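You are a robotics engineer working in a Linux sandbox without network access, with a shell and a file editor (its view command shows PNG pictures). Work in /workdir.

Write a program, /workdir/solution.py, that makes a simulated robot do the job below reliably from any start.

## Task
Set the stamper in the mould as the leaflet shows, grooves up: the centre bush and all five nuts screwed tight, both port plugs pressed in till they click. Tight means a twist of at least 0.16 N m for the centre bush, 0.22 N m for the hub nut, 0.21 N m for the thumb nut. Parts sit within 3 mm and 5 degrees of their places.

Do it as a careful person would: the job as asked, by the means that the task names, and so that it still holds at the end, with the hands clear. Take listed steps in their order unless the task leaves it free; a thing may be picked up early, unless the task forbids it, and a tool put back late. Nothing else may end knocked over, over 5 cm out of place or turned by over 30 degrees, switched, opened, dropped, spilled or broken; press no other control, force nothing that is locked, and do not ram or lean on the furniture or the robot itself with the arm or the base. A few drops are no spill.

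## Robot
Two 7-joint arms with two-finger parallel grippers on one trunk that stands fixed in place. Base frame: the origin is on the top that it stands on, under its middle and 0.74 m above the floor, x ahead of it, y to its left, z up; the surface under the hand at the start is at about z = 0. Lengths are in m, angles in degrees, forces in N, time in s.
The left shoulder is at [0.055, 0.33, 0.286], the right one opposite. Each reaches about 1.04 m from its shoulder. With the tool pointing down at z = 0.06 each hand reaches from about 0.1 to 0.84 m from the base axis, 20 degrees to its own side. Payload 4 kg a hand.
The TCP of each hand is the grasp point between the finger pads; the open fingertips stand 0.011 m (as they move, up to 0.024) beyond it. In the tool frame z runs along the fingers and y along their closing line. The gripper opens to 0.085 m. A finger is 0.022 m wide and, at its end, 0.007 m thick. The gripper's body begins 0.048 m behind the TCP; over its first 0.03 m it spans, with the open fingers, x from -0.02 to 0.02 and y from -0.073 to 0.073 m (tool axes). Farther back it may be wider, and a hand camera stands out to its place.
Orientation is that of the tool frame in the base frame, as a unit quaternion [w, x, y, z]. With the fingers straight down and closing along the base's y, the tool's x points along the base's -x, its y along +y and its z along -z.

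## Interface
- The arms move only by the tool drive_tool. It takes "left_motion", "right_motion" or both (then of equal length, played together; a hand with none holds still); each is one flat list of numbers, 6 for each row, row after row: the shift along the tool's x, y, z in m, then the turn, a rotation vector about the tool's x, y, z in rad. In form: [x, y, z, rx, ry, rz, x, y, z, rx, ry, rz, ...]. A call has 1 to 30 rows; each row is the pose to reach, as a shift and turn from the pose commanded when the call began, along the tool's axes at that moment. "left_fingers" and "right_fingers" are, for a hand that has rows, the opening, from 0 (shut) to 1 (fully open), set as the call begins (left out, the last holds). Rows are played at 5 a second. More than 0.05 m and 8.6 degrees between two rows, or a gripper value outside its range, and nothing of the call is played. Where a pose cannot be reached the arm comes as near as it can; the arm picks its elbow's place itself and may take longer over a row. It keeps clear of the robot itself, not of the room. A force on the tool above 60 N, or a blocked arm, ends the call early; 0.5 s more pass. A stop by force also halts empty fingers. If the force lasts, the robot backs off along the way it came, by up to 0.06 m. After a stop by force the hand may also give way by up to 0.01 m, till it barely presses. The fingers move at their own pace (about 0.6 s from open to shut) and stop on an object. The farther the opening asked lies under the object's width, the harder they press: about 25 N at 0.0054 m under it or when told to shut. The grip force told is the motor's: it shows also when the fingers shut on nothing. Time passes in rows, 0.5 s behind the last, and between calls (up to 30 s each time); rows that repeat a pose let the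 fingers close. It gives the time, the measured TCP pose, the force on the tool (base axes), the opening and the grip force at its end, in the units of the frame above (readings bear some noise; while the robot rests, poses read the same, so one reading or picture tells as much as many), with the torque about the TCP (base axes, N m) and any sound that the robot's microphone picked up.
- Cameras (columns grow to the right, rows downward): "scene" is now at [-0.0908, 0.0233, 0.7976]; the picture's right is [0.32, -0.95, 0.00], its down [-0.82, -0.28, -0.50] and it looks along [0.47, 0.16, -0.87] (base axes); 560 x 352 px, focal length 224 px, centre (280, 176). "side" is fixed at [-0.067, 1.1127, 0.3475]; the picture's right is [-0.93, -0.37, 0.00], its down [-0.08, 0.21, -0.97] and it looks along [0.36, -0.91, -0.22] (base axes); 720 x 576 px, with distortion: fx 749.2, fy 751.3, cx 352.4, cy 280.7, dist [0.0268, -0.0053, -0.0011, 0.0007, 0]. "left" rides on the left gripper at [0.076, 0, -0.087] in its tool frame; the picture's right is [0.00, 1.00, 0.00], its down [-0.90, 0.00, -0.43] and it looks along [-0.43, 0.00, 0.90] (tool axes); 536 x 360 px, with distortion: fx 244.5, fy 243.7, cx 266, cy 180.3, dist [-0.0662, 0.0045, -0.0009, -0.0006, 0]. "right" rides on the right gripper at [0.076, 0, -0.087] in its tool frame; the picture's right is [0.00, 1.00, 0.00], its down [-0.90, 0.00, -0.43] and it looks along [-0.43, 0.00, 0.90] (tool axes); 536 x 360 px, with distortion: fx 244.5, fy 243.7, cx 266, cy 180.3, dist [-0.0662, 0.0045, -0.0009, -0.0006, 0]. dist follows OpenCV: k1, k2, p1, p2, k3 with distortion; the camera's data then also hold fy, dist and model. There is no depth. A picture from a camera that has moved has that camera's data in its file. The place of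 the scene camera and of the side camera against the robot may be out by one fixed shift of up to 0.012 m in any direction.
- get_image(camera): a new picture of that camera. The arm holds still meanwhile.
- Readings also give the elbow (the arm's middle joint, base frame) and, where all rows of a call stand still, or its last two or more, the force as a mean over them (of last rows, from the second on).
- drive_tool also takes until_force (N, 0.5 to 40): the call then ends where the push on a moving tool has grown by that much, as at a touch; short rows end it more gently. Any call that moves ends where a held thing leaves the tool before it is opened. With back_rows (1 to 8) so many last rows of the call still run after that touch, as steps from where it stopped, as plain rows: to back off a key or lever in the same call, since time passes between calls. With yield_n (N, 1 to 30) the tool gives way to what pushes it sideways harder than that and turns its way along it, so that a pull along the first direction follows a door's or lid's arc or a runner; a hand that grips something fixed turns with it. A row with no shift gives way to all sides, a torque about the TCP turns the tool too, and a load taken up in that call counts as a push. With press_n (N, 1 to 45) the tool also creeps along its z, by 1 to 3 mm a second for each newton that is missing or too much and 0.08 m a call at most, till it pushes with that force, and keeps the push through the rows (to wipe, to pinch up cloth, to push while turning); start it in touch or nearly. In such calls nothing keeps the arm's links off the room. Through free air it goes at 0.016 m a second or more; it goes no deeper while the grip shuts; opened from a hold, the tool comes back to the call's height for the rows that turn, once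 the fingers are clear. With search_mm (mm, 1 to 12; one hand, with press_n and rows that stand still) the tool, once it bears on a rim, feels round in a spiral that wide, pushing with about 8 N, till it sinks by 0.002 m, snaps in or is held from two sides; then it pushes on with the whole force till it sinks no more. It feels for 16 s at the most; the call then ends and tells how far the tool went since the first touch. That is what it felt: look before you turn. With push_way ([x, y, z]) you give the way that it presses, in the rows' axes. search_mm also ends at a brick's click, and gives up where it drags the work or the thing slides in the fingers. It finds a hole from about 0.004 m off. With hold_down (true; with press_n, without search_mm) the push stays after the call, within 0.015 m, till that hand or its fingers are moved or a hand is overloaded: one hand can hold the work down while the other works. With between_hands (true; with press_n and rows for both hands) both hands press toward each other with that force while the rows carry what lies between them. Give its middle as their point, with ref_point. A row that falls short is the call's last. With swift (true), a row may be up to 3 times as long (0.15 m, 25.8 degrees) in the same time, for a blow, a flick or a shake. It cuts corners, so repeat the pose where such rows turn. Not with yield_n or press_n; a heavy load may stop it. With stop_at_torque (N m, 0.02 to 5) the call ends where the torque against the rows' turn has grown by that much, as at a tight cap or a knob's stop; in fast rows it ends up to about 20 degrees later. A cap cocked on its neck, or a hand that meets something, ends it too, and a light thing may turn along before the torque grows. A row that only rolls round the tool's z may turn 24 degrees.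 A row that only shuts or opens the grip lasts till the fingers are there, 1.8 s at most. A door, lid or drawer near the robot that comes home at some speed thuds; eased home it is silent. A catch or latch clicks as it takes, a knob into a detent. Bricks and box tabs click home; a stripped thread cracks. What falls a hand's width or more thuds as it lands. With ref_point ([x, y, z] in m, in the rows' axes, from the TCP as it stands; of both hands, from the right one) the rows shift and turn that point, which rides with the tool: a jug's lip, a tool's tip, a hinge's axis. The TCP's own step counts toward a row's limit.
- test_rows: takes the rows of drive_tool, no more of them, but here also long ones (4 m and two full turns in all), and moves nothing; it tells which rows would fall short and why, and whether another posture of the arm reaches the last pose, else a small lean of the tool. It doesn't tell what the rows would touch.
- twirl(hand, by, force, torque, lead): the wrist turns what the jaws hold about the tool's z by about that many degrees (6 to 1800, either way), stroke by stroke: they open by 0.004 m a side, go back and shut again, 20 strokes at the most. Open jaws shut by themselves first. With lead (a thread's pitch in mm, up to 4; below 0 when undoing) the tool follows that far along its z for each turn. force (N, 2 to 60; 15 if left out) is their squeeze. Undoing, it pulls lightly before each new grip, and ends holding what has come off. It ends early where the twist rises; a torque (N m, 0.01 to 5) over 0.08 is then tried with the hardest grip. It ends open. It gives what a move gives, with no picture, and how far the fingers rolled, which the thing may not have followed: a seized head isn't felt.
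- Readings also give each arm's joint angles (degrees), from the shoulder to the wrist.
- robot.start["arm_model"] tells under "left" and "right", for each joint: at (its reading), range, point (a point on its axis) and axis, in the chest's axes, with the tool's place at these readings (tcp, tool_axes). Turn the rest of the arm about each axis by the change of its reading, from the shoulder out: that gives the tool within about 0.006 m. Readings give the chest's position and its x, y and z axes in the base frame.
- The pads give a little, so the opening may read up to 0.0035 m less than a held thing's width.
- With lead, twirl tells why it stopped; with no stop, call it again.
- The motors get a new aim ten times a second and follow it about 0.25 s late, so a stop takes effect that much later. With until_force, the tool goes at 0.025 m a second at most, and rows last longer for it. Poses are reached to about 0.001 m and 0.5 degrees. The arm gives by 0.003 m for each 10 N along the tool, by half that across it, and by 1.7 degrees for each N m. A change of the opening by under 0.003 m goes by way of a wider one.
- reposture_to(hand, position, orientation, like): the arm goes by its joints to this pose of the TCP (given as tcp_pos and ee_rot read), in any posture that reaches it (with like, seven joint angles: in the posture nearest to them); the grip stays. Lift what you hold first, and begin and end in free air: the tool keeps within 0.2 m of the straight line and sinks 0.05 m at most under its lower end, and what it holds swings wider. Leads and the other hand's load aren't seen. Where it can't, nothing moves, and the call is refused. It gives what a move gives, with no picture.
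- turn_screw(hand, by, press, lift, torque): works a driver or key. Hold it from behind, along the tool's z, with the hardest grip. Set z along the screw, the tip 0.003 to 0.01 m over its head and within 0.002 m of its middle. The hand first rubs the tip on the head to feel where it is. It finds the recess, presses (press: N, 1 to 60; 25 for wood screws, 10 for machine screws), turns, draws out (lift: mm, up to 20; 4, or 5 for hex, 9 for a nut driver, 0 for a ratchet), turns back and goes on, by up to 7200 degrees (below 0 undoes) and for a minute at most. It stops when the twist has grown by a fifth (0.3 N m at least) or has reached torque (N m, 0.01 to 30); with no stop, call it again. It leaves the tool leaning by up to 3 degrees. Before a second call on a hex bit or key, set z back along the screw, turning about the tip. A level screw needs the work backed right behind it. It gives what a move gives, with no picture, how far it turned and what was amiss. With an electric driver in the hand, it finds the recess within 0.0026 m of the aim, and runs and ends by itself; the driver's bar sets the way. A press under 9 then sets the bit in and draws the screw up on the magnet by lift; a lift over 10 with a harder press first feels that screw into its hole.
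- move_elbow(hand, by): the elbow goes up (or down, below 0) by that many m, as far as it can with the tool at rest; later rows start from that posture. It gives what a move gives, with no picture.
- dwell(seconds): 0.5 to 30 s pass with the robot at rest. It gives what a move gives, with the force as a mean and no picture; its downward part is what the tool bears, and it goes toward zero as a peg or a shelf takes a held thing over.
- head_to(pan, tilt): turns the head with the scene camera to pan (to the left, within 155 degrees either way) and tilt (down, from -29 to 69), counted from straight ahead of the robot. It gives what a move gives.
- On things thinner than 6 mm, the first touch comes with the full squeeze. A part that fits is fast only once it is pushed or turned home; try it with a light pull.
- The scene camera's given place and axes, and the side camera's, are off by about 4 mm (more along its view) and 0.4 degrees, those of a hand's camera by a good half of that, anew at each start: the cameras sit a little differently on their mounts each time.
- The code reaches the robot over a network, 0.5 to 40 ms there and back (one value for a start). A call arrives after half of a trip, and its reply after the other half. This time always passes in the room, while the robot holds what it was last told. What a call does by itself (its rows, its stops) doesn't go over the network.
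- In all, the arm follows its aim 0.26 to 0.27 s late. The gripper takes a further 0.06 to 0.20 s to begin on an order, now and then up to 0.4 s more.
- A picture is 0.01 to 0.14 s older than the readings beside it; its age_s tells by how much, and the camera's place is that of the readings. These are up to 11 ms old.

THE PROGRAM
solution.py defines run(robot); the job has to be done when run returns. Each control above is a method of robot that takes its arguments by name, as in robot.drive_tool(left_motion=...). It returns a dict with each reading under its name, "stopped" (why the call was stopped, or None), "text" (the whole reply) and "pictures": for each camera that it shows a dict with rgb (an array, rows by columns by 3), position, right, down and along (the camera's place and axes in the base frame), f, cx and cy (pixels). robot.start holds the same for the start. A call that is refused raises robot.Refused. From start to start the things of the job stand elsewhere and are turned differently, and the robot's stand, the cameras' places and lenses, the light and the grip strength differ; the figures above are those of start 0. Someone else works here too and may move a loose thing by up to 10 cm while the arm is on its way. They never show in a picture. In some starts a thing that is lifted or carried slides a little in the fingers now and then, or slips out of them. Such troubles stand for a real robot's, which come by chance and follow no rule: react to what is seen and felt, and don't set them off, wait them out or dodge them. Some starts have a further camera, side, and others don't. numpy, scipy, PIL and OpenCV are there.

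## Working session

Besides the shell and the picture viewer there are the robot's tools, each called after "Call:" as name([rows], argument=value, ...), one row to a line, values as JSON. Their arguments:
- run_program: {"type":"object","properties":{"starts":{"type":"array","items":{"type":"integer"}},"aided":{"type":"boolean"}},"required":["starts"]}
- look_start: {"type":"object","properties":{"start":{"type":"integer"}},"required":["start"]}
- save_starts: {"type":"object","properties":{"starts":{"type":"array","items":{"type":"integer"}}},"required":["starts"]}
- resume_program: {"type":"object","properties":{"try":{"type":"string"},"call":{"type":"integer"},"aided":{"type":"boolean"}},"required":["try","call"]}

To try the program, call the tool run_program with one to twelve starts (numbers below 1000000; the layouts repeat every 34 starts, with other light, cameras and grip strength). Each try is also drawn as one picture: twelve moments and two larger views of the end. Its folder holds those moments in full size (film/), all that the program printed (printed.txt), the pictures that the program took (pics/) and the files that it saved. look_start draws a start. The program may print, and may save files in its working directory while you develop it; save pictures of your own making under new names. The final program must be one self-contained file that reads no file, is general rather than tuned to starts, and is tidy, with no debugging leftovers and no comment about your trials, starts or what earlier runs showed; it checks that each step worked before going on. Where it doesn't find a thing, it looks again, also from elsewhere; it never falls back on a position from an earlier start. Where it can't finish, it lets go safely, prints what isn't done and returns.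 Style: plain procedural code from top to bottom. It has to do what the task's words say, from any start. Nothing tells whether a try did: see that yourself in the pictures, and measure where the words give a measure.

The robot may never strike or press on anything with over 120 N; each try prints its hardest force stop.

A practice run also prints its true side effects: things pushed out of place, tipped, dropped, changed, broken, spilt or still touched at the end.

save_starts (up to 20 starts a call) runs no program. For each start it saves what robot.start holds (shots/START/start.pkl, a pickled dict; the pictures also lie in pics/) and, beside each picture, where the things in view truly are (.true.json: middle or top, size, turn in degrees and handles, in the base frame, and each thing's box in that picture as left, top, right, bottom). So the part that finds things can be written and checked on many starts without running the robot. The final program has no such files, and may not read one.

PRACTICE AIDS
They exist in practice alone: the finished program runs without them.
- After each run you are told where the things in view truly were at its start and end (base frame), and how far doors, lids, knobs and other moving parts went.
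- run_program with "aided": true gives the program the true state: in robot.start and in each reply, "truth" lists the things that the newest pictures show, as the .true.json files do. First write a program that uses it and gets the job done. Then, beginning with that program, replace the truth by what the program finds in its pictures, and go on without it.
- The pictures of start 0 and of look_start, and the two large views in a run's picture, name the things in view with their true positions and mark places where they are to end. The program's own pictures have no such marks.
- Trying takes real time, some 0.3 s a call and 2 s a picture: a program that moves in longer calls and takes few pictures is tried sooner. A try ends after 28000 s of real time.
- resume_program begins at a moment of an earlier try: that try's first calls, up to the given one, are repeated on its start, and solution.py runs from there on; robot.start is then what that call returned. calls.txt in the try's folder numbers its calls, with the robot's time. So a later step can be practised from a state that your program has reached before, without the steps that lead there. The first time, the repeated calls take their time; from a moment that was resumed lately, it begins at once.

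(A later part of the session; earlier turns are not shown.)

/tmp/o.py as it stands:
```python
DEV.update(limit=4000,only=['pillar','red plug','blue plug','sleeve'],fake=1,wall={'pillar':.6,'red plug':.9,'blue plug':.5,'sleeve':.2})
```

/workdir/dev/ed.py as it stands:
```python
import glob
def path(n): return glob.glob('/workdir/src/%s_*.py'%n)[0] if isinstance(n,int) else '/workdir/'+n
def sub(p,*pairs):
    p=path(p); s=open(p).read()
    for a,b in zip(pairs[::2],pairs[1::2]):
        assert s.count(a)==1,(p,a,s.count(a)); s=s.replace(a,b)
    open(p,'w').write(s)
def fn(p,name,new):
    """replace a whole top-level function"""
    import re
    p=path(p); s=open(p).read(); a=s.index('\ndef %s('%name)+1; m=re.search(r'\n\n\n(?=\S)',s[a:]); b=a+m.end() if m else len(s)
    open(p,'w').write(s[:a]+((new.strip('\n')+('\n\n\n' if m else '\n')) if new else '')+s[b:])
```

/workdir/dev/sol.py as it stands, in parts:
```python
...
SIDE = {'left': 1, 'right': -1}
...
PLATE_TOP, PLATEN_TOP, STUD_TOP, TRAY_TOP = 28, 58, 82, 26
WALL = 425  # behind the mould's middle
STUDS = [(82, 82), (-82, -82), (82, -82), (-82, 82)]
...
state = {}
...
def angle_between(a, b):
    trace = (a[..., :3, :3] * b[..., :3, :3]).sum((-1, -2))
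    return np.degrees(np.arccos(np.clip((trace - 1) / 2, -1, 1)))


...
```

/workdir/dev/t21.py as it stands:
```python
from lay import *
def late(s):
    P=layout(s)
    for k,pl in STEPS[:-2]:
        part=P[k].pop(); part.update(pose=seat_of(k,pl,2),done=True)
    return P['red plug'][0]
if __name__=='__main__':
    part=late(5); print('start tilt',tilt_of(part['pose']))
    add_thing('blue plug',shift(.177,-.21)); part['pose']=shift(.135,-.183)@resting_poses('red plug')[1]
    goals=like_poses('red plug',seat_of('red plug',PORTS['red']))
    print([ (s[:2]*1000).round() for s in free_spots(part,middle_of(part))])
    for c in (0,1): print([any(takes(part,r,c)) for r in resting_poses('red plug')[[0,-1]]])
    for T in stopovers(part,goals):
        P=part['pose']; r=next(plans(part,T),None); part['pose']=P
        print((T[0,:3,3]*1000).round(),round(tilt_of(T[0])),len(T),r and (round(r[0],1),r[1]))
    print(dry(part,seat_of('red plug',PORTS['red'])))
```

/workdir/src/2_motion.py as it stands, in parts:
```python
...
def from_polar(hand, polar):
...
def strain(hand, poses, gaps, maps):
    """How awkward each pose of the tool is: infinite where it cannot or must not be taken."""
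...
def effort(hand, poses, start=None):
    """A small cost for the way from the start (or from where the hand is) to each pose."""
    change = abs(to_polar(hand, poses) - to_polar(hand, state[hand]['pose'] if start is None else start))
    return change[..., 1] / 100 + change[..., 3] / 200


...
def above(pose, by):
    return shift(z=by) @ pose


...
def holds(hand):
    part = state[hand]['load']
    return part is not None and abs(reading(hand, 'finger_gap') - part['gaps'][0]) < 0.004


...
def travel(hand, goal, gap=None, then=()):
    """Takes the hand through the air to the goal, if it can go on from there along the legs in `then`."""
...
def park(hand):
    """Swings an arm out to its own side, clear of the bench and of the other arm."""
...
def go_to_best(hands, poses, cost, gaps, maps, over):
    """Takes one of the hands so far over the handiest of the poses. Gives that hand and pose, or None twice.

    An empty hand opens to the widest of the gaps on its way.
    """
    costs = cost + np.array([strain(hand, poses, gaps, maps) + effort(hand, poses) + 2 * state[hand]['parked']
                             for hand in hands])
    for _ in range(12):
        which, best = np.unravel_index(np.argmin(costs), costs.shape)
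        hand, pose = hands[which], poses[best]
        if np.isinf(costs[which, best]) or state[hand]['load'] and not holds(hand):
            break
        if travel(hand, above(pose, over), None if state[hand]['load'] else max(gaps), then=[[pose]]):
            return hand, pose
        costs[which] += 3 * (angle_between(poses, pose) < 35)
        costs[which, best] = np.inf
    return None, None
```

```bash
cd /workdir; cat src/5_handling.py
```

```text
# ---------------------------------------------------------------------------------------------
# Choosing how to take a part
# ---------------------------------------------------------------------------------------------

def like_poses(kind, pose, every_spin=False):
    """The same pose of a part, spun about its axis in the ways that leave it looking the same."""
    if kind == 'ring':
        return pose @ turn('z', np.arange(0, 360, 90))
    bearing = angle_of(pose[1, 2], pose[0, 2])
    spins = np.arange(0, 360, 10) - bearing
    if is_lying(kind, pose):
        spins = np.arange(0, 360, 10 if every_spin else 180)
    return shift(*pose[:3, 3]) @ turn('z', bearing) @ turn('y', tilt_of(pose)) @ turn('z', spins)


def flank(kind, from_foot=False):
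    """The span between the pads on a part's flanks, and the heights between which they may lie."""
    spec = PARTS[kind].get('butt', PARTS[kind]) if from_foot else PARTS[kind]
    return np.multiply([spec['width'], *spec['zone']], MM)


def side_grip(kind, lean, lying):
    """The tool's pose in the part's frame, a pad on either flank and the fingers at this angle to its axis.

    Where the part lies on the bench before or after, the pads reach no deeper than its flank.
    """
    span, low, high = flank(kind, abs(lean) > 90)
    frame = np.eye(4)
    if abs(lean) > 90:
        frame, lean = end_for_end(kind), wrap(lean + 180)
        low, high = max(0.003, height_of(kind) - high), height_of(kind) - low
    along, across = cos(lean) + 1e-6, abs(sin(lean)) + 1e-6
    depth = 0.012
    if lying:
        depth = min(depth, (span / 2 - 0.0015 - PAD_HALF_WIDTH * along) / across)
    below = min(depth / along, PAD_HALF_WIDTH / across)
    above = min((PAD_LENGTH - depth) / along, PAD_HALF_WIDTH / across)
    z = max((low + high + below - above) / 2, low + depth * along + PAD_HALF_WIDTH * across)
    return frame @ shift(z=z) @ attitude(0, lean) @ shift(z=depth - fingertip(span))


def pad_contact(kind, grip, span):
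    """What length of the part's axis lies well between the pads."""
    heights = np.arange(*flank(kind, grip[2, 2] > 0.01)[1:], 0.00025)
    x, _, z = placed(inverse(grip), np.outer(heights, [0, 0, 1])).T
    return 0.00025 * ((abs(x) < PAD_HALF_WIDTH - 0.0005) & (z < fingertip(span) - 0.0005)).sum()


def grips_for(part, goal, cramped):
    """The grips to choose from, best first: (cost, the tool's pose in the part's frame, the span between the pads).

    For a cramped place there are also grips off the pads' middle, by the two ends, and farther along a rod.
    """
    kind, span = part['kind'], flank(part['kind'])[0]
    lying, inverted = is_lying(kind, part['pose']), tilt_of(part['pose']) > 90
    if kind == 'ring':
        # Across the band and a lug the pads have the leverage to hold the ring level.
        lug = turn('z', 45) @ shift(x=PARTS[kind]['bore'] * MM + span / 2)
        grips = [(abs(lean) / 4, lug @ turn('z', side) @ side_grip(kind, lean, False), span)
                 for side in (90, -90) for lean in (0, 10, -10, 20, -20)]
    elif lying or is_lying(kind, goal):
        grips = [(0, side_grip(kind, side * lean, True), flank(kind, lean > 90)[0])
                 for side in (1, -1) for lean in range(20, 161, 10 if cramped else 5)]
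    else:
        grips = [(abs(lean) / 8, side_grip(kind, lean + 180 * inverted, False), flank(kind, inverted)[0])
                 for lean in range(-48, 49, 8) if abs(lean) < 30 or kind != 'stamper']
    if cramped and lying and height_of(kind) < FULL_GAP - 0.006:
        across = shift(z=height_of(kind) / 2) @ turn('y', 90) @ turn('z', [90, -90])
        reach = shift(z=min(span / 2 - 0.0015, 0.012) - fingertip(height_of(kind)))
        grips += [(1, grip, height_of(kind)) for grip in across @ reach]
    if cramped:
        grips = [(cost + abs(x) / 4 + abs(y) + z / 3, grip @ shift(x * MM, y * MM, -z * MM), span)
                 for cost, grip, span in grips for x in (0, 5, -5, 9, -9) for z in (0, 2.5, 5)
                 # Coming down on a round flank, a finger nudges the part aside.
                 for y in ((0, 4.5, -4.5) if lying and span != height_of(kind) else (0,))]
    contacts = [pad_contact(kind, grip, span) for _, grip, span in grips]
    slides = (0, 14, 27) if cramped and lying and kind in RODS else (0,)
    grips = [(cost + 0.015 / contact + slide / 20, shift(z=-slide * MM) @ grip, span) for slide in slides
             for (cost, grip, span), contact in zip(grips, contacts) if contact > min(0.004, span / 3)]
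    return sorted(grips, key=lambda grip: grip[0])


def obstacles(part, exact=False):
    """Reliefs for a hand that works at the part: the one to stay out of, and two that it had better."""
    maps = relief([0 if exact else 0.002, 0.006, 0.012], part)
    return [maps[0] - 0.003 * exact] + maps[1:]


def takes(part, goal, cramped):
    """Ways to take the part, bound for such a goal, grip by grip: (costs, hand, picks, grip, finger gaps)."""
    kind, maps = part['kind'], obstacles(part)
    starts = like_poses(kind, part['pose'], cramped)
    if kind in TWO_WAY and is_lying(kind, part['pose']):
        starts = np.concatenate([starts, starts @ end_for_end(kind)])
    for cost, grip, span in grips_for(part, goal, cramped):
        gaps, picks = (span, span + (0.006 if cramped else 0.011)), starts @ grip
        picks = picks[tilt_of(picks) > 85]
        picks = picks[headroom(maps[0], picks, hand_points(gaps)[::5]) > 0]
        for hand in HANDS if len(picks) else ():
            costs = cost + strain(hand, picks, gaps, maps) + effort(hand, picks) + 1.5 * state[hand]['parked']
            if costs.min() < 40:
                yield costs[costs < 40], hand, picks[costs < 40], grip, gaps


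def varied(options):
    """The best of the options, in such an order that like ones do not follow each other."""
    costs, hands, picks, places = [np.array([option[i] for option in options]) for i in range(4)]
    chosen = []
    for _ in range(min(20, len(options))):
        best = np.argmin(costs)
        chosen.append(options[best])
        alike = 1.2 * (angle_between(picks, picks[best]) < 20) + 0.6 * (angle_between(places, places[best]) < 20)
        costs += (hands == hands[best]) * (0.2 + alike)
        costs[best] = np.inf
    return chosen


def plans(part, goals, cramped=False):
    """Ways to bring the part to one of the goals: (cost, hand, legs). Notes each one's grip as it is given.

    The best come first; after a miss, others.
    """
    maps, ways, options = obstacles(part), itertools.islice(takes(part, goals[0], cramped), 500), []
    for costs, hand, picks, grip, gaps in sorted(ways, key=lambda way: way[0].min()):
        places = goals @ grip
        place_costs = strain(hand, places, gaps, maps)
        for cost, pick in zip(costs, picks):
            totals = cost + place_costs + effort(hand, places, pick)
            options += [(totals[i], hand, pick, places[i], grip, gaps)
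                        for i in np.argsort(totals)[:12:3] if totals[i] < 50]
        if len(options) > 1500:
            break
    options, skipped = varied(options), 2 * misses(part)
    for cost, hand, pick, place, grip, gaps in options[skipped:] + options[:skipped]:
        part.update({'pose': pick @ inverse(grip), 'in hand': inverse(grip), 'gaps': gaps})
        for carry in routes(hand, above(pick, 0.03), above(place, 0.05), gaps[:1], part)[:1]:
            yield cost, hand, ([pick], carry, [place])


def misses(part):
    """How often a hand has gone for the part in vain where it is now."""
    return int(sum(length(middle_of(part) - spot) < 0.008 for spot in part['missed at']))


def reach_for(part, goals, cramped):
    """Brings a hand over the part, ready to take it to one of the goals. Gives the hand, or None."""
    for _, hand, legs in plans(part, goals, cramped):
        pick = legs[0][0]
        if travel(hand, above(pick, top_of(part) + 0.05 - pick[2, 3]), part['gaps'][1], legs):
            return hand
    return None


def free_spots(part, near):
    """Spots of the mat with room for the part and in easy reach of both hands, the handiest first."""
    room = radius_of(part['kind']) + height_of(part['kind']) / 2 + 0.03
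    spots = spots_near(state['mould']['pose'][:3, 3], 0.7, 0.02, 0.08)
    spots = spots[(height_at(relief([room], part)[0], spots) == 0) & (spots[:, 0] > room + 0.11)]
    spans = np.array([length(spots[:, :2] - state[hand]['shoulder'][:2]) for hand in HANDS])
    cost, chosen = abs(spans - 0.45).max(0) + 0.3 * length(spots - near), []
    for _ in range(min(6, len(spots))):
        chosen.append(spots[np.argmin(cost)])
        cost += length(spots - chosen[-1]) < 0.12
    return chosen


def all_spins(kind, poses):
    return np.concatenate([like_poses(kind, pose) for pose in poses])


def stopovers(part, goals):
    """Sets of resting poses for the part on free spots, the most promising first.

    These are the ones from which it is easily brought to the goals, those from which it can be at all, then any.
    """
    kind, tilt, spots = part['kind'], tilt_of(part['pose']), free_spots(part, middle_of(part))
    upright, inverted, *lying = resting_poses(kind)
    better = [upright] if tilt < 135 and PARTS[kind]['profile'][0][0] > 8 else lying[::2]
    interim = [lying[::2]] if is_lying(kind, part['pose']) else [better, [inverted]] if tilt > 90 else [better]
    stops = [(spot, np.array([next(plans(dict(part, pose=rest), goals), [np.inf])[0]
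                              for rest in shift(*spot) @ better])) for spot in spots]
    stops.sort(key=lambda stop: max(5, stop[1].min()))
    for leeway, (spot, costs) in itertools.product((2, 50), stops):
        if np.isfinite(costs.min()):
            yield all_spins(kind, (shift(*spot) @ better)[costs < costs.min() + leeway])
    for rests, (spot, _) in itertools.product(interim, stops):
        if length((spot - middle_of(part))[:2]) > 0.05:
            yield all_spins(kind, shift(*spot) @ rests)


# ---------------------------------------------------------------------------------------------
# Taking, carrying and putting
# ---------------------------------------------------------------------------------------------

def measure_grip(hand, slide, tip):
    """Sees how the part lies in the fingers now: it may have slid (mm) between the pads and tipped about their line."""
    part, view = state[hand]['load'], snap(hand)
    spread = (slide, 0.5, slide, 4, tip, 1) if part['kind'] == 'ring' else (1.2, 0, slide, 0, tip, 0)
    model, pads, guess = model_of(part), view['tool'] @ shift(z=0.012), view['tool'] @ part['in hand']
    pose, score = match([view], model, guess, spread, pads)
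    if part['kind'] == 'pillar' and tip > 10 and score <= FAIR_MATCH:
        swung = pads @ turn('y', [-70, -50, -30, 30, 50, 70]) @ inverse(pads) @ guess
        pose, score = best_first(match([view], model, guess, (3, 0, 3, 0, 9, 0), pads) for guess in swung)[0]
    if score > FAIR_MATCH:
        part['in hand'] = inverse(view['tool']) @ pose


def held_pose(hand):
    tool = state[hand]['pose'].copy()
    tool[:3, 3] = position_of(hand)
    return tool @ state[hand]['load']['in hand']


def let_go(hand):
    """Opens the fingers and rises clear. A part that had slipped from them is somewhere below."""
    part = state[hand]['load']
    pose, was_held = held_pose(hand), holds(hand)
    part.update({'pose': pose if was_held else None, 'last seen': pose[:3, 3], 'sure': False})
    state[hand]['load'] = None
    set_fingers(hand, part['gaps'][1])
    rise(hand, max(0.02, top_of(dict(part, pose=pose)) + 0.05 - position_of(hand)[2]))


def sight_below(hand, part):
    """The part's pose as it shows from right over it, or None if it is not where it was."""
    kind, view = part['kind'], snap(hand)
    if kind == 'pin' and part['tray']:
        tray, score = match([view], model_of(part['tray']), part['tray']['pose'], (2, 2, 0, 0, 0, 1))
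        pose = shift(*(tray @ part['slot'] - part['pose'])[:3, 3]) @ part['pose']
    else:
        swivel = 2 * (kind == 'ring' or is_lying(kind, part['pose']))
        pose, score = match([view], model_of(part), part['pose'], (3, 3, 0, 0, 0, swivel))
    if score > GOOD_MATCH and length(pose[:3, 3] - part['pose'][:3, 3]) < 0.008:
        return pose
    # Found here again after a miss, it is merely hard to see from above.
    return part['pose'] if misses(part) else None


def pick_up(hand, part):
    """From right over it: sees that the part is still there, grips it and lifts it. Gives whether it is held."""
    kind, pose = part['kind'], sight_below(hand, part)
    part['missed at'].append(middle_of(part))
    part['sure'] = False
    if pose is None:
        return False
    pick = pose @ inverse(part['in hand'])
    thin = kind == 'pin' and abs(tilt_of(pose) - 90) < 10  # for this the fingertips feel for the bench
    touched = lower(hand, above(pick, -0.004 * thin), until_force=4 if thin else 8)
    if touched and position_of(hand)[2] > pick[2, 3] + 0.003:
        rise(hand, 0.05)
        return False
    if touched:
        rise(hand, position_of(hand)[2] + 0.0007 - state[hand]['pose'][2, 3])
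    x, _, z = placed(inverse(pick), position_of(hand))[0]
    y = 0 if kind == 'ring' else middle_of(dict(part, pose=part['in hand']))[1]
    part['in hand'] = shift(-x, -y, -z) @ part['in hand']
    state[hand]['load'] = part
    set_fingers(hand, 0)
    if not holds(hand) or rise(hand, 0.03, until_force=20) or not holds(hand):
        let_go(hand)
        part['pose'] = pose
        return False
    part.update({'pose': None, 'tray': None, 'missed at': [], 'not at': []})
    if kind != 'pin' or is_lying(kind, pose):
        measure_grip(hand, 0.7, 2)
    return True


def carry_over(hand, goals, height, tip):
    """Holds the part squarely that high over one of the goals. Gives the tool's pose for the goal, or None.

    tip tells how far the part may have tipped in the fingers; with 0 it is not looked at.
    """
    part = state[hand]['load']
    for _ in range(4):
        _, place = go_to_best([hand], goals @ inverse(part['in hand']), 0, part['gaps'], obstacles(part, exact=True),
                              height + 0.1 * radius_of(part['kind']))
        if place is None or not tip:
            return place
        goal = place @ part['in hand']
        measure_grip(hand, 2, tip)
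        righted = goal @ inverse(part['in hand'])
        if angle_between(righted, place) < 4:
            return righted
    return None


def measure_over_mat(hand):
    """Sees how the part lies in the fingers with the plain mat behind it."""
    part = state[hand]['load']
    for spot in free_spots(part, position_of(hand)):
        spun = turn('z', np.arange(0, 360, 20)) @ shift(*-held_pose(hand)[:3, 3]) @ held_pose(hand)
        if not holds(hand) or carry_over(hand, shift(*spot[:2], 0.03) @ spun, 0.02, 14) is not None:
            return


def socketed(hand):
    """Whether the held part resists a small step sideways, as it does in a hole."""
    start = state[hand]['pose'].copy()
    stop = glide(hand, start @ shift(y=0.005), 0.0007, until_force=4)
    glide(hand, start, 0.002)
    return bool(stop)


def put(hand, goals, depth):
    """Sets the held part down at one of the goals, that far below a rim, and lets go. Gives whether it went in."""
    part = state[hand]['load']
    for attempt in range(5):
        # The pin mirrors the mould and hardly shows against it.
        look = attempt % 2 == 0 and part['kind'] != 'pin'
        if attempt and not look:
            measure_over_mat(hand)
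        place = carry_over(hand, goals, depth + 0.012, 6 * look)
        if place is None:
            break
        if lower(hand, above(place, depth + 0.005)):
            continue
        stop = lower(hand, above(place, -0.003), 0.003, until_force=6)
        if stop and holds(hand) and depth and held_pose(hand)[2, 3] - goals[0, 2, 3] > min(0.004, 0.4 * depth):
            stop = drive(hand, [state[hand]['pose']] * 2, press_n=10, search_mm=3 + attempt, push_way=downward(hand))
        short = held_pose(hand)[2, 3] - goals[0, 2, 3]
        if not holds(hand):
            break
        down = short < max(0.6 * depth, 0.003 * ('sank' in str(stop)), 0.008 * (not depth))
        # A pillar may swing in the fingers by its weight, so far that it comes down beside its hole without a touch.
        if down and (part['kind'] != 'pillar' or not depth or socketed(hand)):
            let_go(hand)
            return True
        rise(hand, 0.012 + depth - short, until_force=20)
    # What has slipped out right over its place may have dropped in.
    return not holds(hand) and length((held_pose(hand) - goals[0])[:2, 3]) < 0.004


def set_down(hand):
    """Lowers the hand till what it holds touches whatever is below."""
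    rise(hand, -position_of(hand)[2], until_force=5)


def set_aside(hand, goals):
    """Lays a part that will not go in on a free spot, to be gripped afresh; failing that, on what is below."""
    part = state[hand]['load']
    upright = [like_poses(part['kind'], shift(*spot)) for spot in free_spots(part, position_of(hand))]
    for rests in itertools.chain(stopovers(dict(part, pose=held_pose(hand)), goals), upright):
        if not holds(hand) or put(hand, rests, 0):
            break
    if holds(hand):
        set_down(hand)


def ways_out(part):
    """The first strokes of the ways that bring a part to more room, best first: (shift, what of it is rolled)."""
    kind, pose = part['kind'], part['pose']
    floor, body = scenery(part)[1], placed(pose, innards(kind))
    spans, bearings = np.meshgrid(np.arange(0.002, 0.12, 0.004), np.arange(0, 360, 15))
    runs = shift(spans * cos(bearings), spans * sin(bearings))
    snags = headroom(floor, runs, body) < min(0, headroom(floor, np.eye(4), body)) - 0.002
    ends, across = placed(runs, body), unit(np.cross(pose[:3, 2], [0, 0, 1])) * is_lying(kind, pose)
    ground = np.median(height_at(floor, ends), -1, keepdims=True)
    crowding = sum((height_at(heights, ends) - ground).clip(0, 0.02).mean(-1)
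                   for heights in relief([0.004, 0.008, 0.012, 0.016, 0.024, 0.04], part))
    rolls = runs[..., :3, 3] @ across
    cost = np.where(np.maximum.accumulate(snags, 1) | (spans < 0.008), np.inf, crowding)
    cost += 0.1 * spans + 0.1 * abs(rolls) + 0.3 * abs(runs[..., :3, 3] @ pose[:3, 2])
    for best in sorted(enumerate(cost.argmin(1)), key=lambda best: cost[best]):
        shares = [1 / max(1, spans[best] / 0.05, abs(rolls[best]) / most) for most in (0.0145, 0.008, 0.005)]
        for share in np.unique(shares)[::-1] if np.isfinite(cost[best]) else ():
            yield share * runs[best][:3, 3], share * rolls[best] * across


def drag(part):
    """Draws a small part toward more room, with the shut fingertips pressed on its top. Gives whether a hand could."""
    kind, pose, maps = part['kind'], part['pose'], obstacles(part)
    if kind in WIDE or any(length(seat[:3, 3] - pose[:3, 3]) < 0.004 for seat in seats_of(kind)):
        return False
    widest = [z * MM for radius, z in PARTS[kind]['profile'] if radius * MM == radius_of(kind)]
    tops = placed(pose, np.outer(np.linspace(min(widest), max(widest), 5), [0, 0, 1]))
    tops[:, 2] = tops[:, 2] + radius_of(kind) if is_lying(kind, pose) else top_of(part)
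    which, azimuth, lean, roll, aside = grid(range(5), range(0, 360, 15), range(-24, 25, 12), (0, 12, -12),
                                             (0, 7, -7, 10, -10))
    presses = shift(*tops[which].T) @ attitude(azimuth, lean, roll) @ shift(aside * MM, 0, -fingertip(0))
    cost = (which - 2) ** 2 + (abs(lean) + abs(roll)) / 6 + abs(aside) / 4
    ways, skipped = list(ways_out(part)), 4 * misses(part)
    for run, rolled in ways[skipped:] + ways[:skipped]:
        # What rolls goes half as far as the fingertips, and has to stay under them.
        stroke = shift(*run + rolled)
        x, y, _ = placed(inverse(stroke @ presses), (tops[which] + run)[:, None])[:, 0].T
        able = (abs(x) < np.maximum(8.5, abs(aside) + 0.5) * MM) & (abs(y) < 0.006)
        end_costs = [strain(hand, stroke @ presses[able], [0], maps) for hand in HANDS]
        hand, start = go_to_best(HANDS, presses[able], cost[able] + end_costs, [0], maps, 0.03)
        if hand:
            if lower(hand, above(start, -0.004), 0.004, until_force=3):
                drive(hand, [state[hand]['pose']] * 3, press_n=6, push_way=downward(hand))
                glide(hand, stroke @ state[hand]['pose'], 0.003, until_force=15)
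            rise(hand, 0.04)
            return True
    return False


def uncover(part):
    """Takes the stamper or the ring to a free spot if it overhangs the part. Gives whether it was tried."""
    for cover in state['things']:
        if (cover['kind'] in WIDE and part['kind'] not in WIDE and not cover['done']
                and cover['pose'] is not None and length((middle_of(cover) - middle_of(part))[:2]) < 0.14):
            spots = free_spots(cover, cover['pose'][:3, 3])
            if spots and (cover['sure'] or seek(cover)):
                move(cover, all_spins(cover['kind'], shift(*np.transpose(spots))), 0)
                if cover['pose'] is None:
                    seek(cover)
                return True
    return False


def move(part, goals, depth):
    """One go at bringing a part to a goal, or else nearer to it. Gives the hand that has let it go there, or None."""
    part['sure'], spot, patient = False, middle_of(part), misses(part) < 7
    if misses(part) in (3, 6) and (uncover(part) or drag(part)):
        part['missed at'].append(spot)
        return None
    for cramped in (False, True) if patient else ():
        if not any(any(takes(part, rest, cramped)) for rest in resting_poses(part['kind'])[[0, -1]]):
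            continue
        for targets in itertools.chain([goals], stopovers(part, goals)):
            hand = reach_for(part, targets, cramped)
            if hand is None:
                continue
            arrived = pick_up(hand, part) and put(hand, targets, depth if targets is goals else 0)
            if holds(hand):
                set_aside(hand, goals)
            if state[hand]['load']:
                let_go(hand)
            return hand if arrived and targets is goals else None
    part['missed at' if patient and (drag(part) or uncover(part)) else 'not at'].append(spot)
    return None


# ---------------------------------------------------------------------------------------------
# Screwing and pressing
# ---------------------------------------------------------------------------------------------

def come_over(part, tips, gap, over):
    """Brings a hand upright over a part. Gives it, and its pose with the fingertips at the point `tips`."""
    poses = shift(*tips) @ attitude(np.arange(0, 360, 15)) @ shift(z=-fingertip(gap))
    twists = np.array([to_polar(hand, poses)[:, 3] for hand in HANDS])
    gaps = (gap, gap + 0.011) if gap else (0,)
    hand, pose = go_to_best(HANDS, poses, abs(twists) / 40, gaps, relief([0.002], part), over)
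    if hand is None:
        raise RuntimeError(f'no hand can get over the {part["kind"]}')
    return hand, pose


def screw_tight(part, home):
    """Turns a part down its thread till it takes a twist well over the one asked. Gives whether it does."""
    spec = PARTS[part['kind']]
    lead, twist = spec['thread']
    tips = placed(home, [0, 0, (spec['zone'][0] + (6 if part['kind'] == 'bush' else 3.5)) * MM])[0]
    hand, pose = come_over(part, tips, spec['width'] * MM, 0.035)
    stop = lower(hand, pose, until_force=8)
    for _ in range(7):
        if stop:
            break
        reply = state['robot'].twirl(hand=hand, by=900, force=15, torque=round(1.6 * twist, 3), lead=lead)
        state['readings'], stop = reply, reply['stopped']
        take_over_pose(hand, 0.001)
        set_fingers(hand, (spec['width'] + 11) * MM)
        glide(hand, shift(*pose[:3, 3]) @ attitude(yaw_of(state[hand]['pose'])), 0.002)
    rise(hand, 0.04)
    unwind(hand)
    return 'rose to the torque' in str(stop)


def press_home(part, home, force):
    """Presses on a part's top with the shut fingertips. Gives whether it is then as low as it should be."""
    top = placed(home, [-PARTS[part['kind']]['bore'] * MM, 0, height_of(part['kind'])])[0]
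    hand, pose = come_over(part, top, 0, 0.03)
    set_fingers(hand, 0)
    lower(hand, above(pose, 0.016))
    touched = lower(hand, above(pose, -0.006), 0.002, until_force=4)
    if touched:
        drive(hand, [state[hand]['pose']] * 8, press_n=force)
    height = position_of(hand)[2] - pose[2, 3]
    rise(hand, 0.04)
    return bool(touched) and abs(height) < 0.002
```

```bash
cd /workdir; cat dev/x3.py; cat dev/x2.py; cat dev/build.sh; cat dev/wall.py
```

```text
spy('socketed',lambda h:brief(h),lambda r,h:f"{r} {brief(h)}")
_pick_up=pick_up
def pick_up(hand,part):
    r=_pick_up(hand,part)
    if r and not part.get('faked') and RNG.random()<DEV.get('fake',0):
        a=RNG.choice([-45,-38,38,45,25]); part['faked']=1; log('FAKE TIP',a); part['in hand']=shift(z=.012)@turn('y',a)@shift(z=-.012)@part['in hand']
    return r
__install=_install
def _install(part,place):
    k=part['kind']; M=state['mould']['pose'][:3,3]
    if RNG.random()<DEV.get('wall',{}).get(k,0):
        y=RNG.choice([RNG.uniform(-.55,-.42),RNG.uniform(.35,.55)]); part['faked']=1
        G=all_spins(k,shift(M[0]+.33,M[1]+y)@turn('z',np.array([90,-90])+RNG.normal(0,10))@resting_poses(k)[2])
        for _ in range(3):
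            if not (part['sure'] and part['pose'] is not None or seek(part)): break
            h=move(part,G,0)
            if h:
                P=shift(M[0]+.295,M[1]+y,.009)@attitude([90,-90])@shift(z=-fingertip(0))
                h,p=go_to_best(HANDS,P,0,[0],relief([0],part),.04)
                if h: set_fingers(h,0); lower(h,p); glide(h,shift(x=.035)@p,.018); rise(h,.05); state['robot'].dwell(seconds=3)
                part.update({'last seen':part['pose'][:3,3],'pose':None,'sure':False}); log('DROP WALL',k); break
    __install(part,place)
# full job with logging
def terr(k,P):
    if P is None: return 'None'
    if k not in NAMES: return pstr(P)
    c=middle_of(dict(kind=k,pose=P)); t=true_near(k,c)
    return f"c={c*1000} tilt {tilt_of(P):.0f}"+('' if t is None else f"/{t['tilt']} err={(c-t['centre'])*1000}")
import sys
_match=match
def match(views,model,pose,spread,frame=None):
    P,sc=_match(views,model,pose,spread,frame); by=sys._getframe(1).f_code.co_name
    by=by.replace('sight_below','pick_up')
    if by in('pick_up','measure_grip','glance','examine'):
        o=''
        if by=='measure_grip':
            a,b=inverse(frame)@pose,inverse(frame)@P; o=f"d={(middle_of(dict(kind=model[0],pose=b))-middle_of(dict(kind=model[0],pose=a)))*1000} {angle_between(a,b):.1f}deg"
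        log(f"  {by} #{DEV['n']} {sc:.2f}",terr(model[0],P),o)
    return P,sc
def spy(name,before=None,after=None):
    f=globals()[name]
    def g(*a,**k):
        if before: log(name,before(*a,**k))
        r=f(*a,**k)
        if after and (r or name!='reach_for'): log(' '+name,'->',after(r,*a,**k))
        return r
    globals()[name]=g
spy('find_mould',None,lambda r:pstr(state['mould']['pose']))
spy('scan',None,lambda r,s,d,v:f'{len(v)} views')
spy('sweep_part',None,lambda r,v,p,c,rad:f"{p['kind']} #{DEV['n']} "+(terr(p['kind'],r[0][0])+' '+' '.join('%.2f/%.0f/%.0f'%(f,tilt_of(P),length(P[:2,3]-r[0][0][:2,3])*1000) for P,f in r[:5]) if r else 'nothing'))
spy('find_trays',None,lambda r,v:[pstr(t['pose']) for t in state['things'] if t['kind'] in TRAY_SLOTS])
spy('examine',None,lambda r,p,g:f"{r} {terr(p['kind'],p['pose'])}")
spy('seek',lambda p:p['kind'],lambda r,p:r)
spy('reach_for',None,lambda r,p,g,c:f"{r} {to_polar(r,state[r]['pose'])[1:]} cramped={c} span={p['gaps'][0]*1000:.0f} to {g[0,:3,3]*1000}" if r else None)
spy('pick_up',None,lambda r,h,p:f"{r} {brief(h)}")
spy('let_go',lambda h:f"foot={held_pose(h)[2,3]*1000:.1f} {brief(h)}")
spy('drag',lambda p:terr(p['kind'],p['pose']),lambda r,*a:r)
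spy('uncover',None,lambda r,*a:r)
spy('put',None,lambda r,*a:r)
spy('screw_tight',None,lambda r,*a:r)
spy('press_home',None,lambda r,*a:f"{r} clicks {state['clicks']}")
_rise=rise
def rise(hand,by,**k):
    if sys._getframe(1).f_code.co_name in('put','press_home','drag'): log('  before rise',brief(hand))
    return _rise(hand,by,**k)
_install=install
def install(part,place):
    if part['kind'] not in DEV.get('only',PARTS): return
    DEV['tag']=part['kind']; log('=====',part['kind'],place)
    PARTS['thumb nut'].update(thread=(1.25,.21),levels=(83,79,71))
    if DEV.get('quick') and part['kind']=='thumb nut' and not (place==STUDS[1] and state['mould']['pose'][1,3]<-.25): PARTS['thumb nut'].pop('thread',None); PARTS['thumb nut']['levels']=(83,79,79)
    try: _install(part,place)
    except RuntimeError as e:
        log('FAILED',e); part['done']=True
        if 'arm cannot' in str(e) or part['kind'] in ('bush','stamper','hub nut','sleeve','ring'): raise
        if any(state[h]['load'] for h in HANDS): raise

_drive=drive; RNG=np.random.default_rng()
def drive(hand,poses,gap=None,**o):
    L=state[hand]['load']
    if L and sys._getframe(1).f_code.co_name=='travel' and len(poses)>5:
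        L['tried']=L.get('tried',0)+1
        if RNG.random()<DEV.get('drop',{}).get(L['kind'],0)+1-L['tried']:
            k=RNG.integers(2,len(poses)-1); s=_drive(hand,poses[:k])
            if s: return s
            L['dropped']=1; log('DROP',L['kind'],held_pose(hand)[:3,3]*1000); _drive(hand,poses[k:k+3],L['gaps'][0]+(.03 if L['kind']=='ring' else .008)); rise(hand,.06); set_fingers(hand,0)
            return 'the held thing left the tool'
    return _drive(hand,poses,gap,**o)
_move=move
def move(part,goals,depth):
    if part.pop('dropped',0) and RNG.random()<DEV.get('drag',0) and drag(part): part['sure']=False; return None
    return _move(part,goals,depth)
_come_over=come_over
def come_over(part,tips,gap,over):
    global HANDS
    if DEV.get('force') and part['kind']=='thumb nut' and length(tips[:2]-[.278,-.352])<.02: HANDS=DEV.setdefault('forced',(HANDS[RNG.integers(2)],))
    try: r=_come_over(part,tips,gap,over); log('  over',r[0],reading(r[0],'joint angles')); return r
    finally: HANDS=('left','right')
exp=run
def run(robot):
    try: exp(Spy(robot))
    except Exception: log(traceback.format_exc())
    log({k:(v[0],round(v[1])) for k,v in DEV['t'].items()})
cd /workdir; cat src/[0-9]_*.py > dev/sol.py; cat dev/sol.py "$@" > solution.py
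from t21 import *
import t16
rng=np.random.default_rng(int(sys.argv[1])); K=sys.argv[3].replace('_',' ').split(',')
for n in range(int(sys.argv[2])):
    k=K[n%len(K)]; s=rng.integers(34); P=layout(s)
    for q,pl in STEPS:
        if q==k: break
        P[q].pop().update(pose=seat_of(q,pl,2),done=True)
    part=P[k].pop(); seat=seat_of(k,pl); M=seat_of(k,(0,0))[:3,3]; body=np.vstack(pieces(k))
    y=rng.choice([rng.uniform(-.58,-.42),rng.uniform(.34,.58)]); R=resting_poses(k)[2 if k in RODS or rng.random()<.7 else rng.integers(2)]
    p=turn('z',rng.choice([90,-90])+rng.normal(0,5 if k in RODS else 25))@R; p=shift(M[0]+.427-rng.uniform(0,.008)-placed(p,body)[:,0].max(),M[1]+y)@p
    part['pose']=p; t=time.time(); m=middle_of(part)*1000; pickle.dump((state['things'],part),open(f'/tmp/case_w{sys.argv[1]}:{n}.pkl','wb')); r=''
    sol.snap=lambda h:{'pose':state[h]['pose']@CAMERA_MOUNT}
    for j in range(8):
        V=[]; Q=part['pose']; pt=middle_of(part); part['pose']=None
        for _ in range(3): V+=look_at(pt,.17,27,unlike=V)
        part['pose']=Q
        if len(V)<2: r+='NOLOOK'; break
        r+=dry(part,seat)
        if not r.endswith('NONE'): break
        r=r[:-4]
        if not drag(part): r+='NODRAG'; break
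        Q=part['pose']; v=state['stroke']; ac=unit(np.cross(Q[:3,2],[0,0,1]))*is_lying(k,Q); v=v-ac*(v@ac)/2; part['pose']=shift(*v)@Q; r+='d(%.0f,%.0f)'%tuple(v[:2]*1000)
    else: r+='ENDLESS'
    print(f'w{sys.argv[1]}:{n}',k,s,m.round(),'rel',(m-M*1000).round()[:2],'tilt %.0f dir %.0f'%(tilt_of(p),angle_of(p[1,2],p[0,2])),r,round(time.time()-t),'s',flush=True)
```

```bash
cd /workdir; cat dev/t21.py; cat dev/lay.py; ls runs | tail -30; ls shots | head -50 | tr '\n' ' '
```

```text
from lay import *
def late(s):
    P=layout(s)
    for k,pl in STEPS[:-2]:
        part=P[k].pop(); part.update(pose=seat_of(k,pl,2),done=True)
    return P['red plug'][0]
if __name__=='__main__':
    part=late(5); print('start tilt',tilt_of(part['pose']))
    add_thing('blue plug',shift(.177,-.21)); part['pose']=shift(.135,-.183)@resting_poses('red plug')[1]
    goals=like_poses('red plug',seat_of('red plug',PORTS['red']))
    print([ (s[:2]*1000).round() for s in free_spots(part,middle_of(part))])
    for c in (0,1): print([any(takes(part,r,c)) for r in resting_poses('red plug')[[0,-1]]])
    for T in stopovers(part,goals):
        P=part['pose']; r=next(plans(part,T),None); part['pose']=P
        print((T[0,:3,3]*1000).round(),round(tilt_of(T[0])),len(T),r and (round(r[0],1),r[1]))
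    print(dry(part,seat_of('red plug',PORTS['red'])))
from off import *
import os
def mould_of(s):
    f='/workdir/dev/moulds.pkl'; D=pickle.load(open(f,'rb')) if os.path.exists(f) else {}
    if s not in D:
        reset(); p=pickle.load(open(f'/workdir/shots/{s}/start.pkl','rb'))['pictures']['scene']; v=make_view(p,camera_pose(p))
        spots=np.column_stack(grid(np.arange(0.2,0.6,0.012),np.arange(-0.55,0.55,0.012),0))
        D[s]=sweep_large([v],state['mould'],shift(*spots.T),np.arange(-24,25,6),(8,8,0,0,0,3))[0]; pickle.dump(D,open(f,'wb'))
    return D[s]
def layout(s):
    M,sc=mould_of(s); reset(); T=json.load(open(f'/workdir/shots/{s}/pics/000_scene.true.json'))['things']
    M=shift(round((M[0,3]-.01)/.05)*.05+.01,round((M[1,3]-.03)/.05)*.05+.03); state['mould']['pose']=M; P={}
    for t in T:
        k=[a for a,b in NAMES.items() if b==t['name']][0]; c=t['centre']
        th=add_thing(k,shift(*c)@turn('z',t['yaw'])@turn('y',t['tilt'])@shift(z=-height_of(k)/2)); P.setdefault(k,[]).append(th)
    state['things']+=[dict(kind='sleeve tray',pose=P['sleeve'][1]['pose']@shift(0,-.025,-.0265)),dict(kind='nut tray',pose=P['thumb nut'][2]['pose']@shift(0,-.025,-.026))]
    for k in('ring','stamper'): p=P[k][0]['pose']; add_thing(k+' stand',shift(*p[:2,3])@turn('z',(yaw_of(p)+45)%90-45))
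    add_thing('leaflet',M@shift(x=.22))
    for h in HANDS: state[h]['parked']=True
    return P
def fake_travel(hand,goal,gap=None,then=()):
    if not routes(hand,state[hand]['pose'],goal,[FULL_GAP,gap or .03],state[hand]['load']): return False
    state[hand].update(pose=goal,parked=False); o=OTHER[hand]; state[o].update(parked=True,pose=from_polar(o,[.42,100*SIDE[o],.25,0,0,0])); state['then']=then; return True
sol.travel=fake_travel
def dry(part,seat):
    o=''; goals=like_poses(part['kind'],seat)
    for _ in range(4):
        for cramped,targets in ((c,t) for c in (False,True) if any(any(takes(part,r,c)) for r in resting_poses(part['kind'])[[0,-1]]) for t in itertools.chain([goals],stopovers(part,goals))):
            h=reach_for(part,targets,cramped)
            if h: break
        else: return o+'NONE'
        pick,place=state['then'][0][0],state['then'][2][0]; o+=f"{h[0].upper() if cramped else h[0]}{'e' if part['gaps'][0]!=PARTS[part['kind']]['width']*MM else ''}{180-tilt_of(pick):.0f}"
        part['pose']=place@part['in hand']; state[h]['pose']=above(place,.06)
        if targets is goals: return o
        o+=f'/{180-tilt_of(place):.0f}>'
    return o+'LOOP'
def seat_of(k,pl,i=1): return state['mould']['pose']@shift(pl[0]*MM,pl[1]*MM,PARTS[k]['levels'][i]*MM)
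if __name__=='__main__':
  for s in map(int,sys.argv[1:]):
    P=layout(s); t0=time.time(); o=f"{s} {state['mould']['pose'][:2,3]} {mould_of(s)[1]:.2f}"; last=None
    for k,pl in STEPS[:-1]:
        part=P[k].pop(); r=dry(part,seat_of(k,pl)); part['pose']=seat_of(k,pl,2)
        sp=PARTS[k]; H=part['pose']
        for tips,gap in [(placed(H,[0,0,(sp['zone'][0]+3.5)*MM])[0],sp['width']*MM)]*('thread' in sp)+[(placed(H,[-sp['bore']*MM,0,height_of(k)])[0],0)]*('thread' in sp or k=='pin' or 'plug' in k):
            try: h,p=come_over(part,tips,gap,.035); sl=posture(h,p[None])[0][0]; o+=f' {k}{pl}{h[0]}{sl:.1f}'*int(sl<5)
            except RuntimeError: o+=f' {k}{pl}:NOOVER'
        if len(r)>3 or r[0].isupper() or int(r[1:])>24: o+=f' {k}:{r}'
    print(o,round(time.time()-t0),'s',flush=True)
030_start124
030_start125
030_start126
030_start127
030_start128
030_start129
030_start130
030_start131
030_start132
030_start133
031_start134
031_start135
031_start136
031_start137
031_start138
031_start139
031_start140
031_start141
031_start142
031_start143
032_start100
032_start101
032_start102
032_start103
033_start101
033_start103
033_start104
033_start105
033_start106
033_start107
0 1 10 11 12 13 14 15 16 17 18 19 2 20 21 22 23 24 25 26 27 28 29 3 30 31 32 33 4 5 6 7 8 9 
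```

```bash
cd /workdir; python3 - <<'E'
import sys; sys.path.insert(0,'dev')
from ed import *
sub(1,"WALL = 425","WALL = 438")
sub(2,"""                             for hand in hands])
    for _ in range(12):""","""                             for hand in hands])
    stuck = [hand for hand, least in zip(hands, costs.min(1, initial=np.inf))
             if np.isfinite(least) and not state[hand]['parked'] and not state[hand]['load']]
    for _ in range(12):""",
"""        costs[which, best] = np.inf
    return None, None""","""        costs[which, best] = np.inf
    for hand in stuck:
        park(hand)
        return go_to_best([hand], poses, np.broadcast_to(cost, costs.shape)[hands.index(hand)], gaps, maps, over)
    return None, None""")
E
sed -n '/^def go_to_best/,$p' src/2_motion.py
```

```text
def go_to_best(hands, poses, cost, gaps, maps, over):
    """Takes one of the hands so far over the handiest of the poses. Gives that hand and pose, or None twice.

    An empty hand opens to the widest of the gaps on its way.
    """
    costs = cost + np.array([strain(hand, poses, gaps, maps) + effort(hand, poses) + 2 * state[hand]['parked']
                             for hand in hands])
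    stuck = [hand for hand, least in zip(hands, costs.min(1, initial=np.inf))
             if np.isfinite(least) and not state[hand]['parked'] and not state[hand]['load']]
    for _ in range(12):
        which, best = np.unravel_index(np.argmin(costs), costs.shape)
        hand, pose = hands[which], poses[best]
        if np.isinf(costs[which, best]) or state[hand]['load'] and not holds(hand):
            break
        if travel(hand, above(pose, over), None if state[hand]['load'] else max(gaps), then=[[pose]]):
            return hand, pose
        costs[which] += 3 * (angle_between(poses, pose) < 35)
        costs[which, best] = np.inf
    for hand in stuck:
        park(hand)
        return go_to_best([hand], poses, np.broadcast_to(cost, costs.shape)[hands.index(hand)], gaps, maps, over)
    return None, None
```

```bash
cd /workdir; python3 - <<'E'
import sys; sys.path.insert(0,'dev')
from ed import *
fn(2,'go_to_best','''def go_to_best(hands, poses, cost, gaps, maps, over):
    """Takes one of the hands so far over the handiest of the poses. Gives that hand and pose, or None twice.

    An empty hand opens to the widest of the gaps on its way; if it finds no way, it sets out anew from its side.
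    """
    costs = cost + np.array([strain(hand, poses, gaps, maps) + effort(hand, poses) + 2 * state[hand]['parked']
                             for hand in hands])
    idle = [hand for hand, able in zip(hands, np.isfinite(costs).any(1))
            if able and not state[hand]['parked'] and not state[hand]['load']]
    for _ in range(12):
        which, best = np.unravel_index(np.argmin(costs), costs.shape)
        hand, pose = hands[which], poses[best]
        if np.isinf(costs[which, best]) or state[hand]['load'] and not holds(hand):
            break
        if travel(hand, above(pose, over), None if state[hand]['load'] else max(gaps), then=[[pose]]):
            return hand, pose
        costs[which] += 3 * (angle_between(poses, pose) < 35)
        costs[which, best] = np.inf
    if idle:
        park(idle[0])
        return go_to_best(hands, poses, cost, gaps, maps, over)
    return None, None
''')
E
sh dev/build.sh; tail -30 src/2_motion.py | tail -8; cd dev; sed -i 's/M\[0\]+.427-rng.uniform(0,.008)/M[0]+.441-rng.uniform(0,.008)/' wall.py
python3 - <<'E'
s=open('/workdir/dev/lay.py').read()
if 'fake_park' not in s:
    s=s.replace("sol.travel=fake_travel","sol.travel=fake_travel\ndef fake_park(h): print('[park]',end=''); state[h].update(parked=True,pose=from_polar(h,[.42,100*SIDE[h],.25,0,0,0]))\nsol.park=fake_park")
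    open('/workdir/dev/lay.py','w').write(s)
E
(timeout 560 python3 wall.py 1 14 red_plug,sleeve,thumb_nut,hub_nut,pillar,bush,blue_plug > /tmp/w1.txt 2>&1 &) ; timeout 560 python3 lay.py $(seq 0 33) | cut -c1-220; cat /tmp/w1.txt
```

```text
        if travel(hand, above(pose, over), None if state[hand]['load'] else max(gaps), then=[[pose]]):
            return hand, pose
        costs[which] += 3 * (angle_between(poses, pose) < 35)
        costs[which, best] = np.inf
    if idle:
        park(idle[0])
        return go_to_best(hands, poses, cost, gaps, maps, over)
    return None, None
0 [0.36 0.23] 1.11 7 s
1 [0.36 0.03] 1.03 7 s
2 [ 0.36 -0.17] 1.07 thumb nut(-82, -82)r3.3 thumb nut(-82, -82)r3.5 7 s
3 [ 0.36 -0.27] 1.08 thumb nut(-82, -82)r1.5 red plug:r20/20>r45 15 s
4 [ 0.36 -0.27] 1.05 thumb nut(-82, -82)r1.5 7 s
5 [0.36 0.08] 1.10 6 s
6 [0.36 0.23] 1.11 red plug:l45/45>l40 14 s
7 [0.36 0.23] 1.01 7 s
8 [ 0.31 -0.07] 1.10 7 s
9 [0.36 0.23] 1.05 6 s
10 [ 0.36 -0.17] 1.12 thumb nut(-82, -82)r3.3 thumb nut(-82, -82)r3.5 7 s
11 [ 0.36 -0.17] 1.11 thumb nut(-82, -82)r3.3 thumb nut(-82, -82)r3.5 red plug:r32 7 s
12 [0.36 0.08] 1.09 6 s
13 [ 0.36 -0.17] 1.04 thumb nut(-82, -82)r3.3 thumb nut(-82, -82)r3.5 6 s
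14 [ 0.36 -0.12] 1.11 red plug:r32 6 s
15 [ 0.36 -0.17] 1.04 thumb nut(-82, -82)r3.3 thumb nut(-82, -82)r3.5 red plug:l30 6 s
16 [ 0.36 -0.17] 1.06 thumb nut(-82, -82)r3.3 thumb nut(-82, -82)r3.5 red plug:r40 6 s
17 [ 0.36 -0.07] 1.09 6 s
18 [0.36 0.03] 1.07 6 s
19 [ 0.36 -0.02] 1.07 7 s
20 [0.36 0.23] 1.10 6 s
21 [ 0.36 -0.17] 1.07 thumb nut(-82, -82)r3.3 thumb nut(-82, -82)r3.5 red plug:r32 7 s
22 [ 0.36 -0.27] 1.02 thumb nut(-82, -82)r1.5 7 s
23 [0.36 0.23] 1.09 7 s
24 [ 0.36 -0.17] 1.07 thumb nut(-82, -82)r3.3 thumb nut(-82, -82)r3.5 7 s
25 [ 0.36 -0.27] 1.08 thumb nut(-82, -82)r1.5 red plug:l40 7 s
26 [0.36 0.03] 1.06 red plug:r40/50>l30 17 s
27 [ 0.36 -0.07] 1.07 7 s
28 [ 0.36 -0.07] 1.12 red plug:r32 7 s
29 [0.36 0.23] 1.09 7 s
30 [ 0.36 -0.12] 1.11 7 s
31 [ 0.36 -0.27] 1.05 thumb nut(-82, -82)r1.5 7 s
32 [0.31 0.03] 1.11 7 s
33 [ 0.36 -0.17] 1.09 thumb nut(-82, -82)r3.3 thumb nut(-82, -82)r3.5 6 s
w1:0 red plug 16 [784. 205.  17.] rel [424. 375.] tilt 0 dir 0 l30/60>l35 10 s
w1:1 sleeve 8 [ 736. -562.   16.] rel [ 426. -492.] tilt 180 dir -108 R40/50>l30 15 s
w1:2 thumb nut 4 [ 781. -777.   14.] rel [ 421. -507.] tilt 90 dir -96 d(-8,0)Re30/0>r25 8 s
w1:3 hub nut 6 [ 779. -305.    7.] rel [ 419. -535.] tilt 180 dir 86 d(-38,0)r45/45>r45 28 s
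w1:4 pillar 24 [ 777. -724.   11.] rel [ 417. -554.] tilt 90 dir -79 d(-14,-4)R36/30>l45 24 s
w1:5 bush 15 [772. 390.  15.] rel [412. 560.] tilt 90 dir -131 l50 1 s
Traceback (most recent call last):
  File "/workdir/dev/wall.py", line 9, in <module>
    part=P[k].pop(); seat=seat_of(k,pl); M=seat_of(k,(0,0))[:3,3]; body=np.vstack(pieces(k))
         ~^^^
KeyError: 'blue plug'
```

```bash
cd /workdir; echo "DEV.update(limit=2500,only=['red plug','blue plug'],wall={'red plug':1,'blue plug':1})" > /tmp/o.py; sh dev/build.sh dev/h_base.py dev/x2.py dev/x3.py /tmp/o.py
```

```text
(no output)
```

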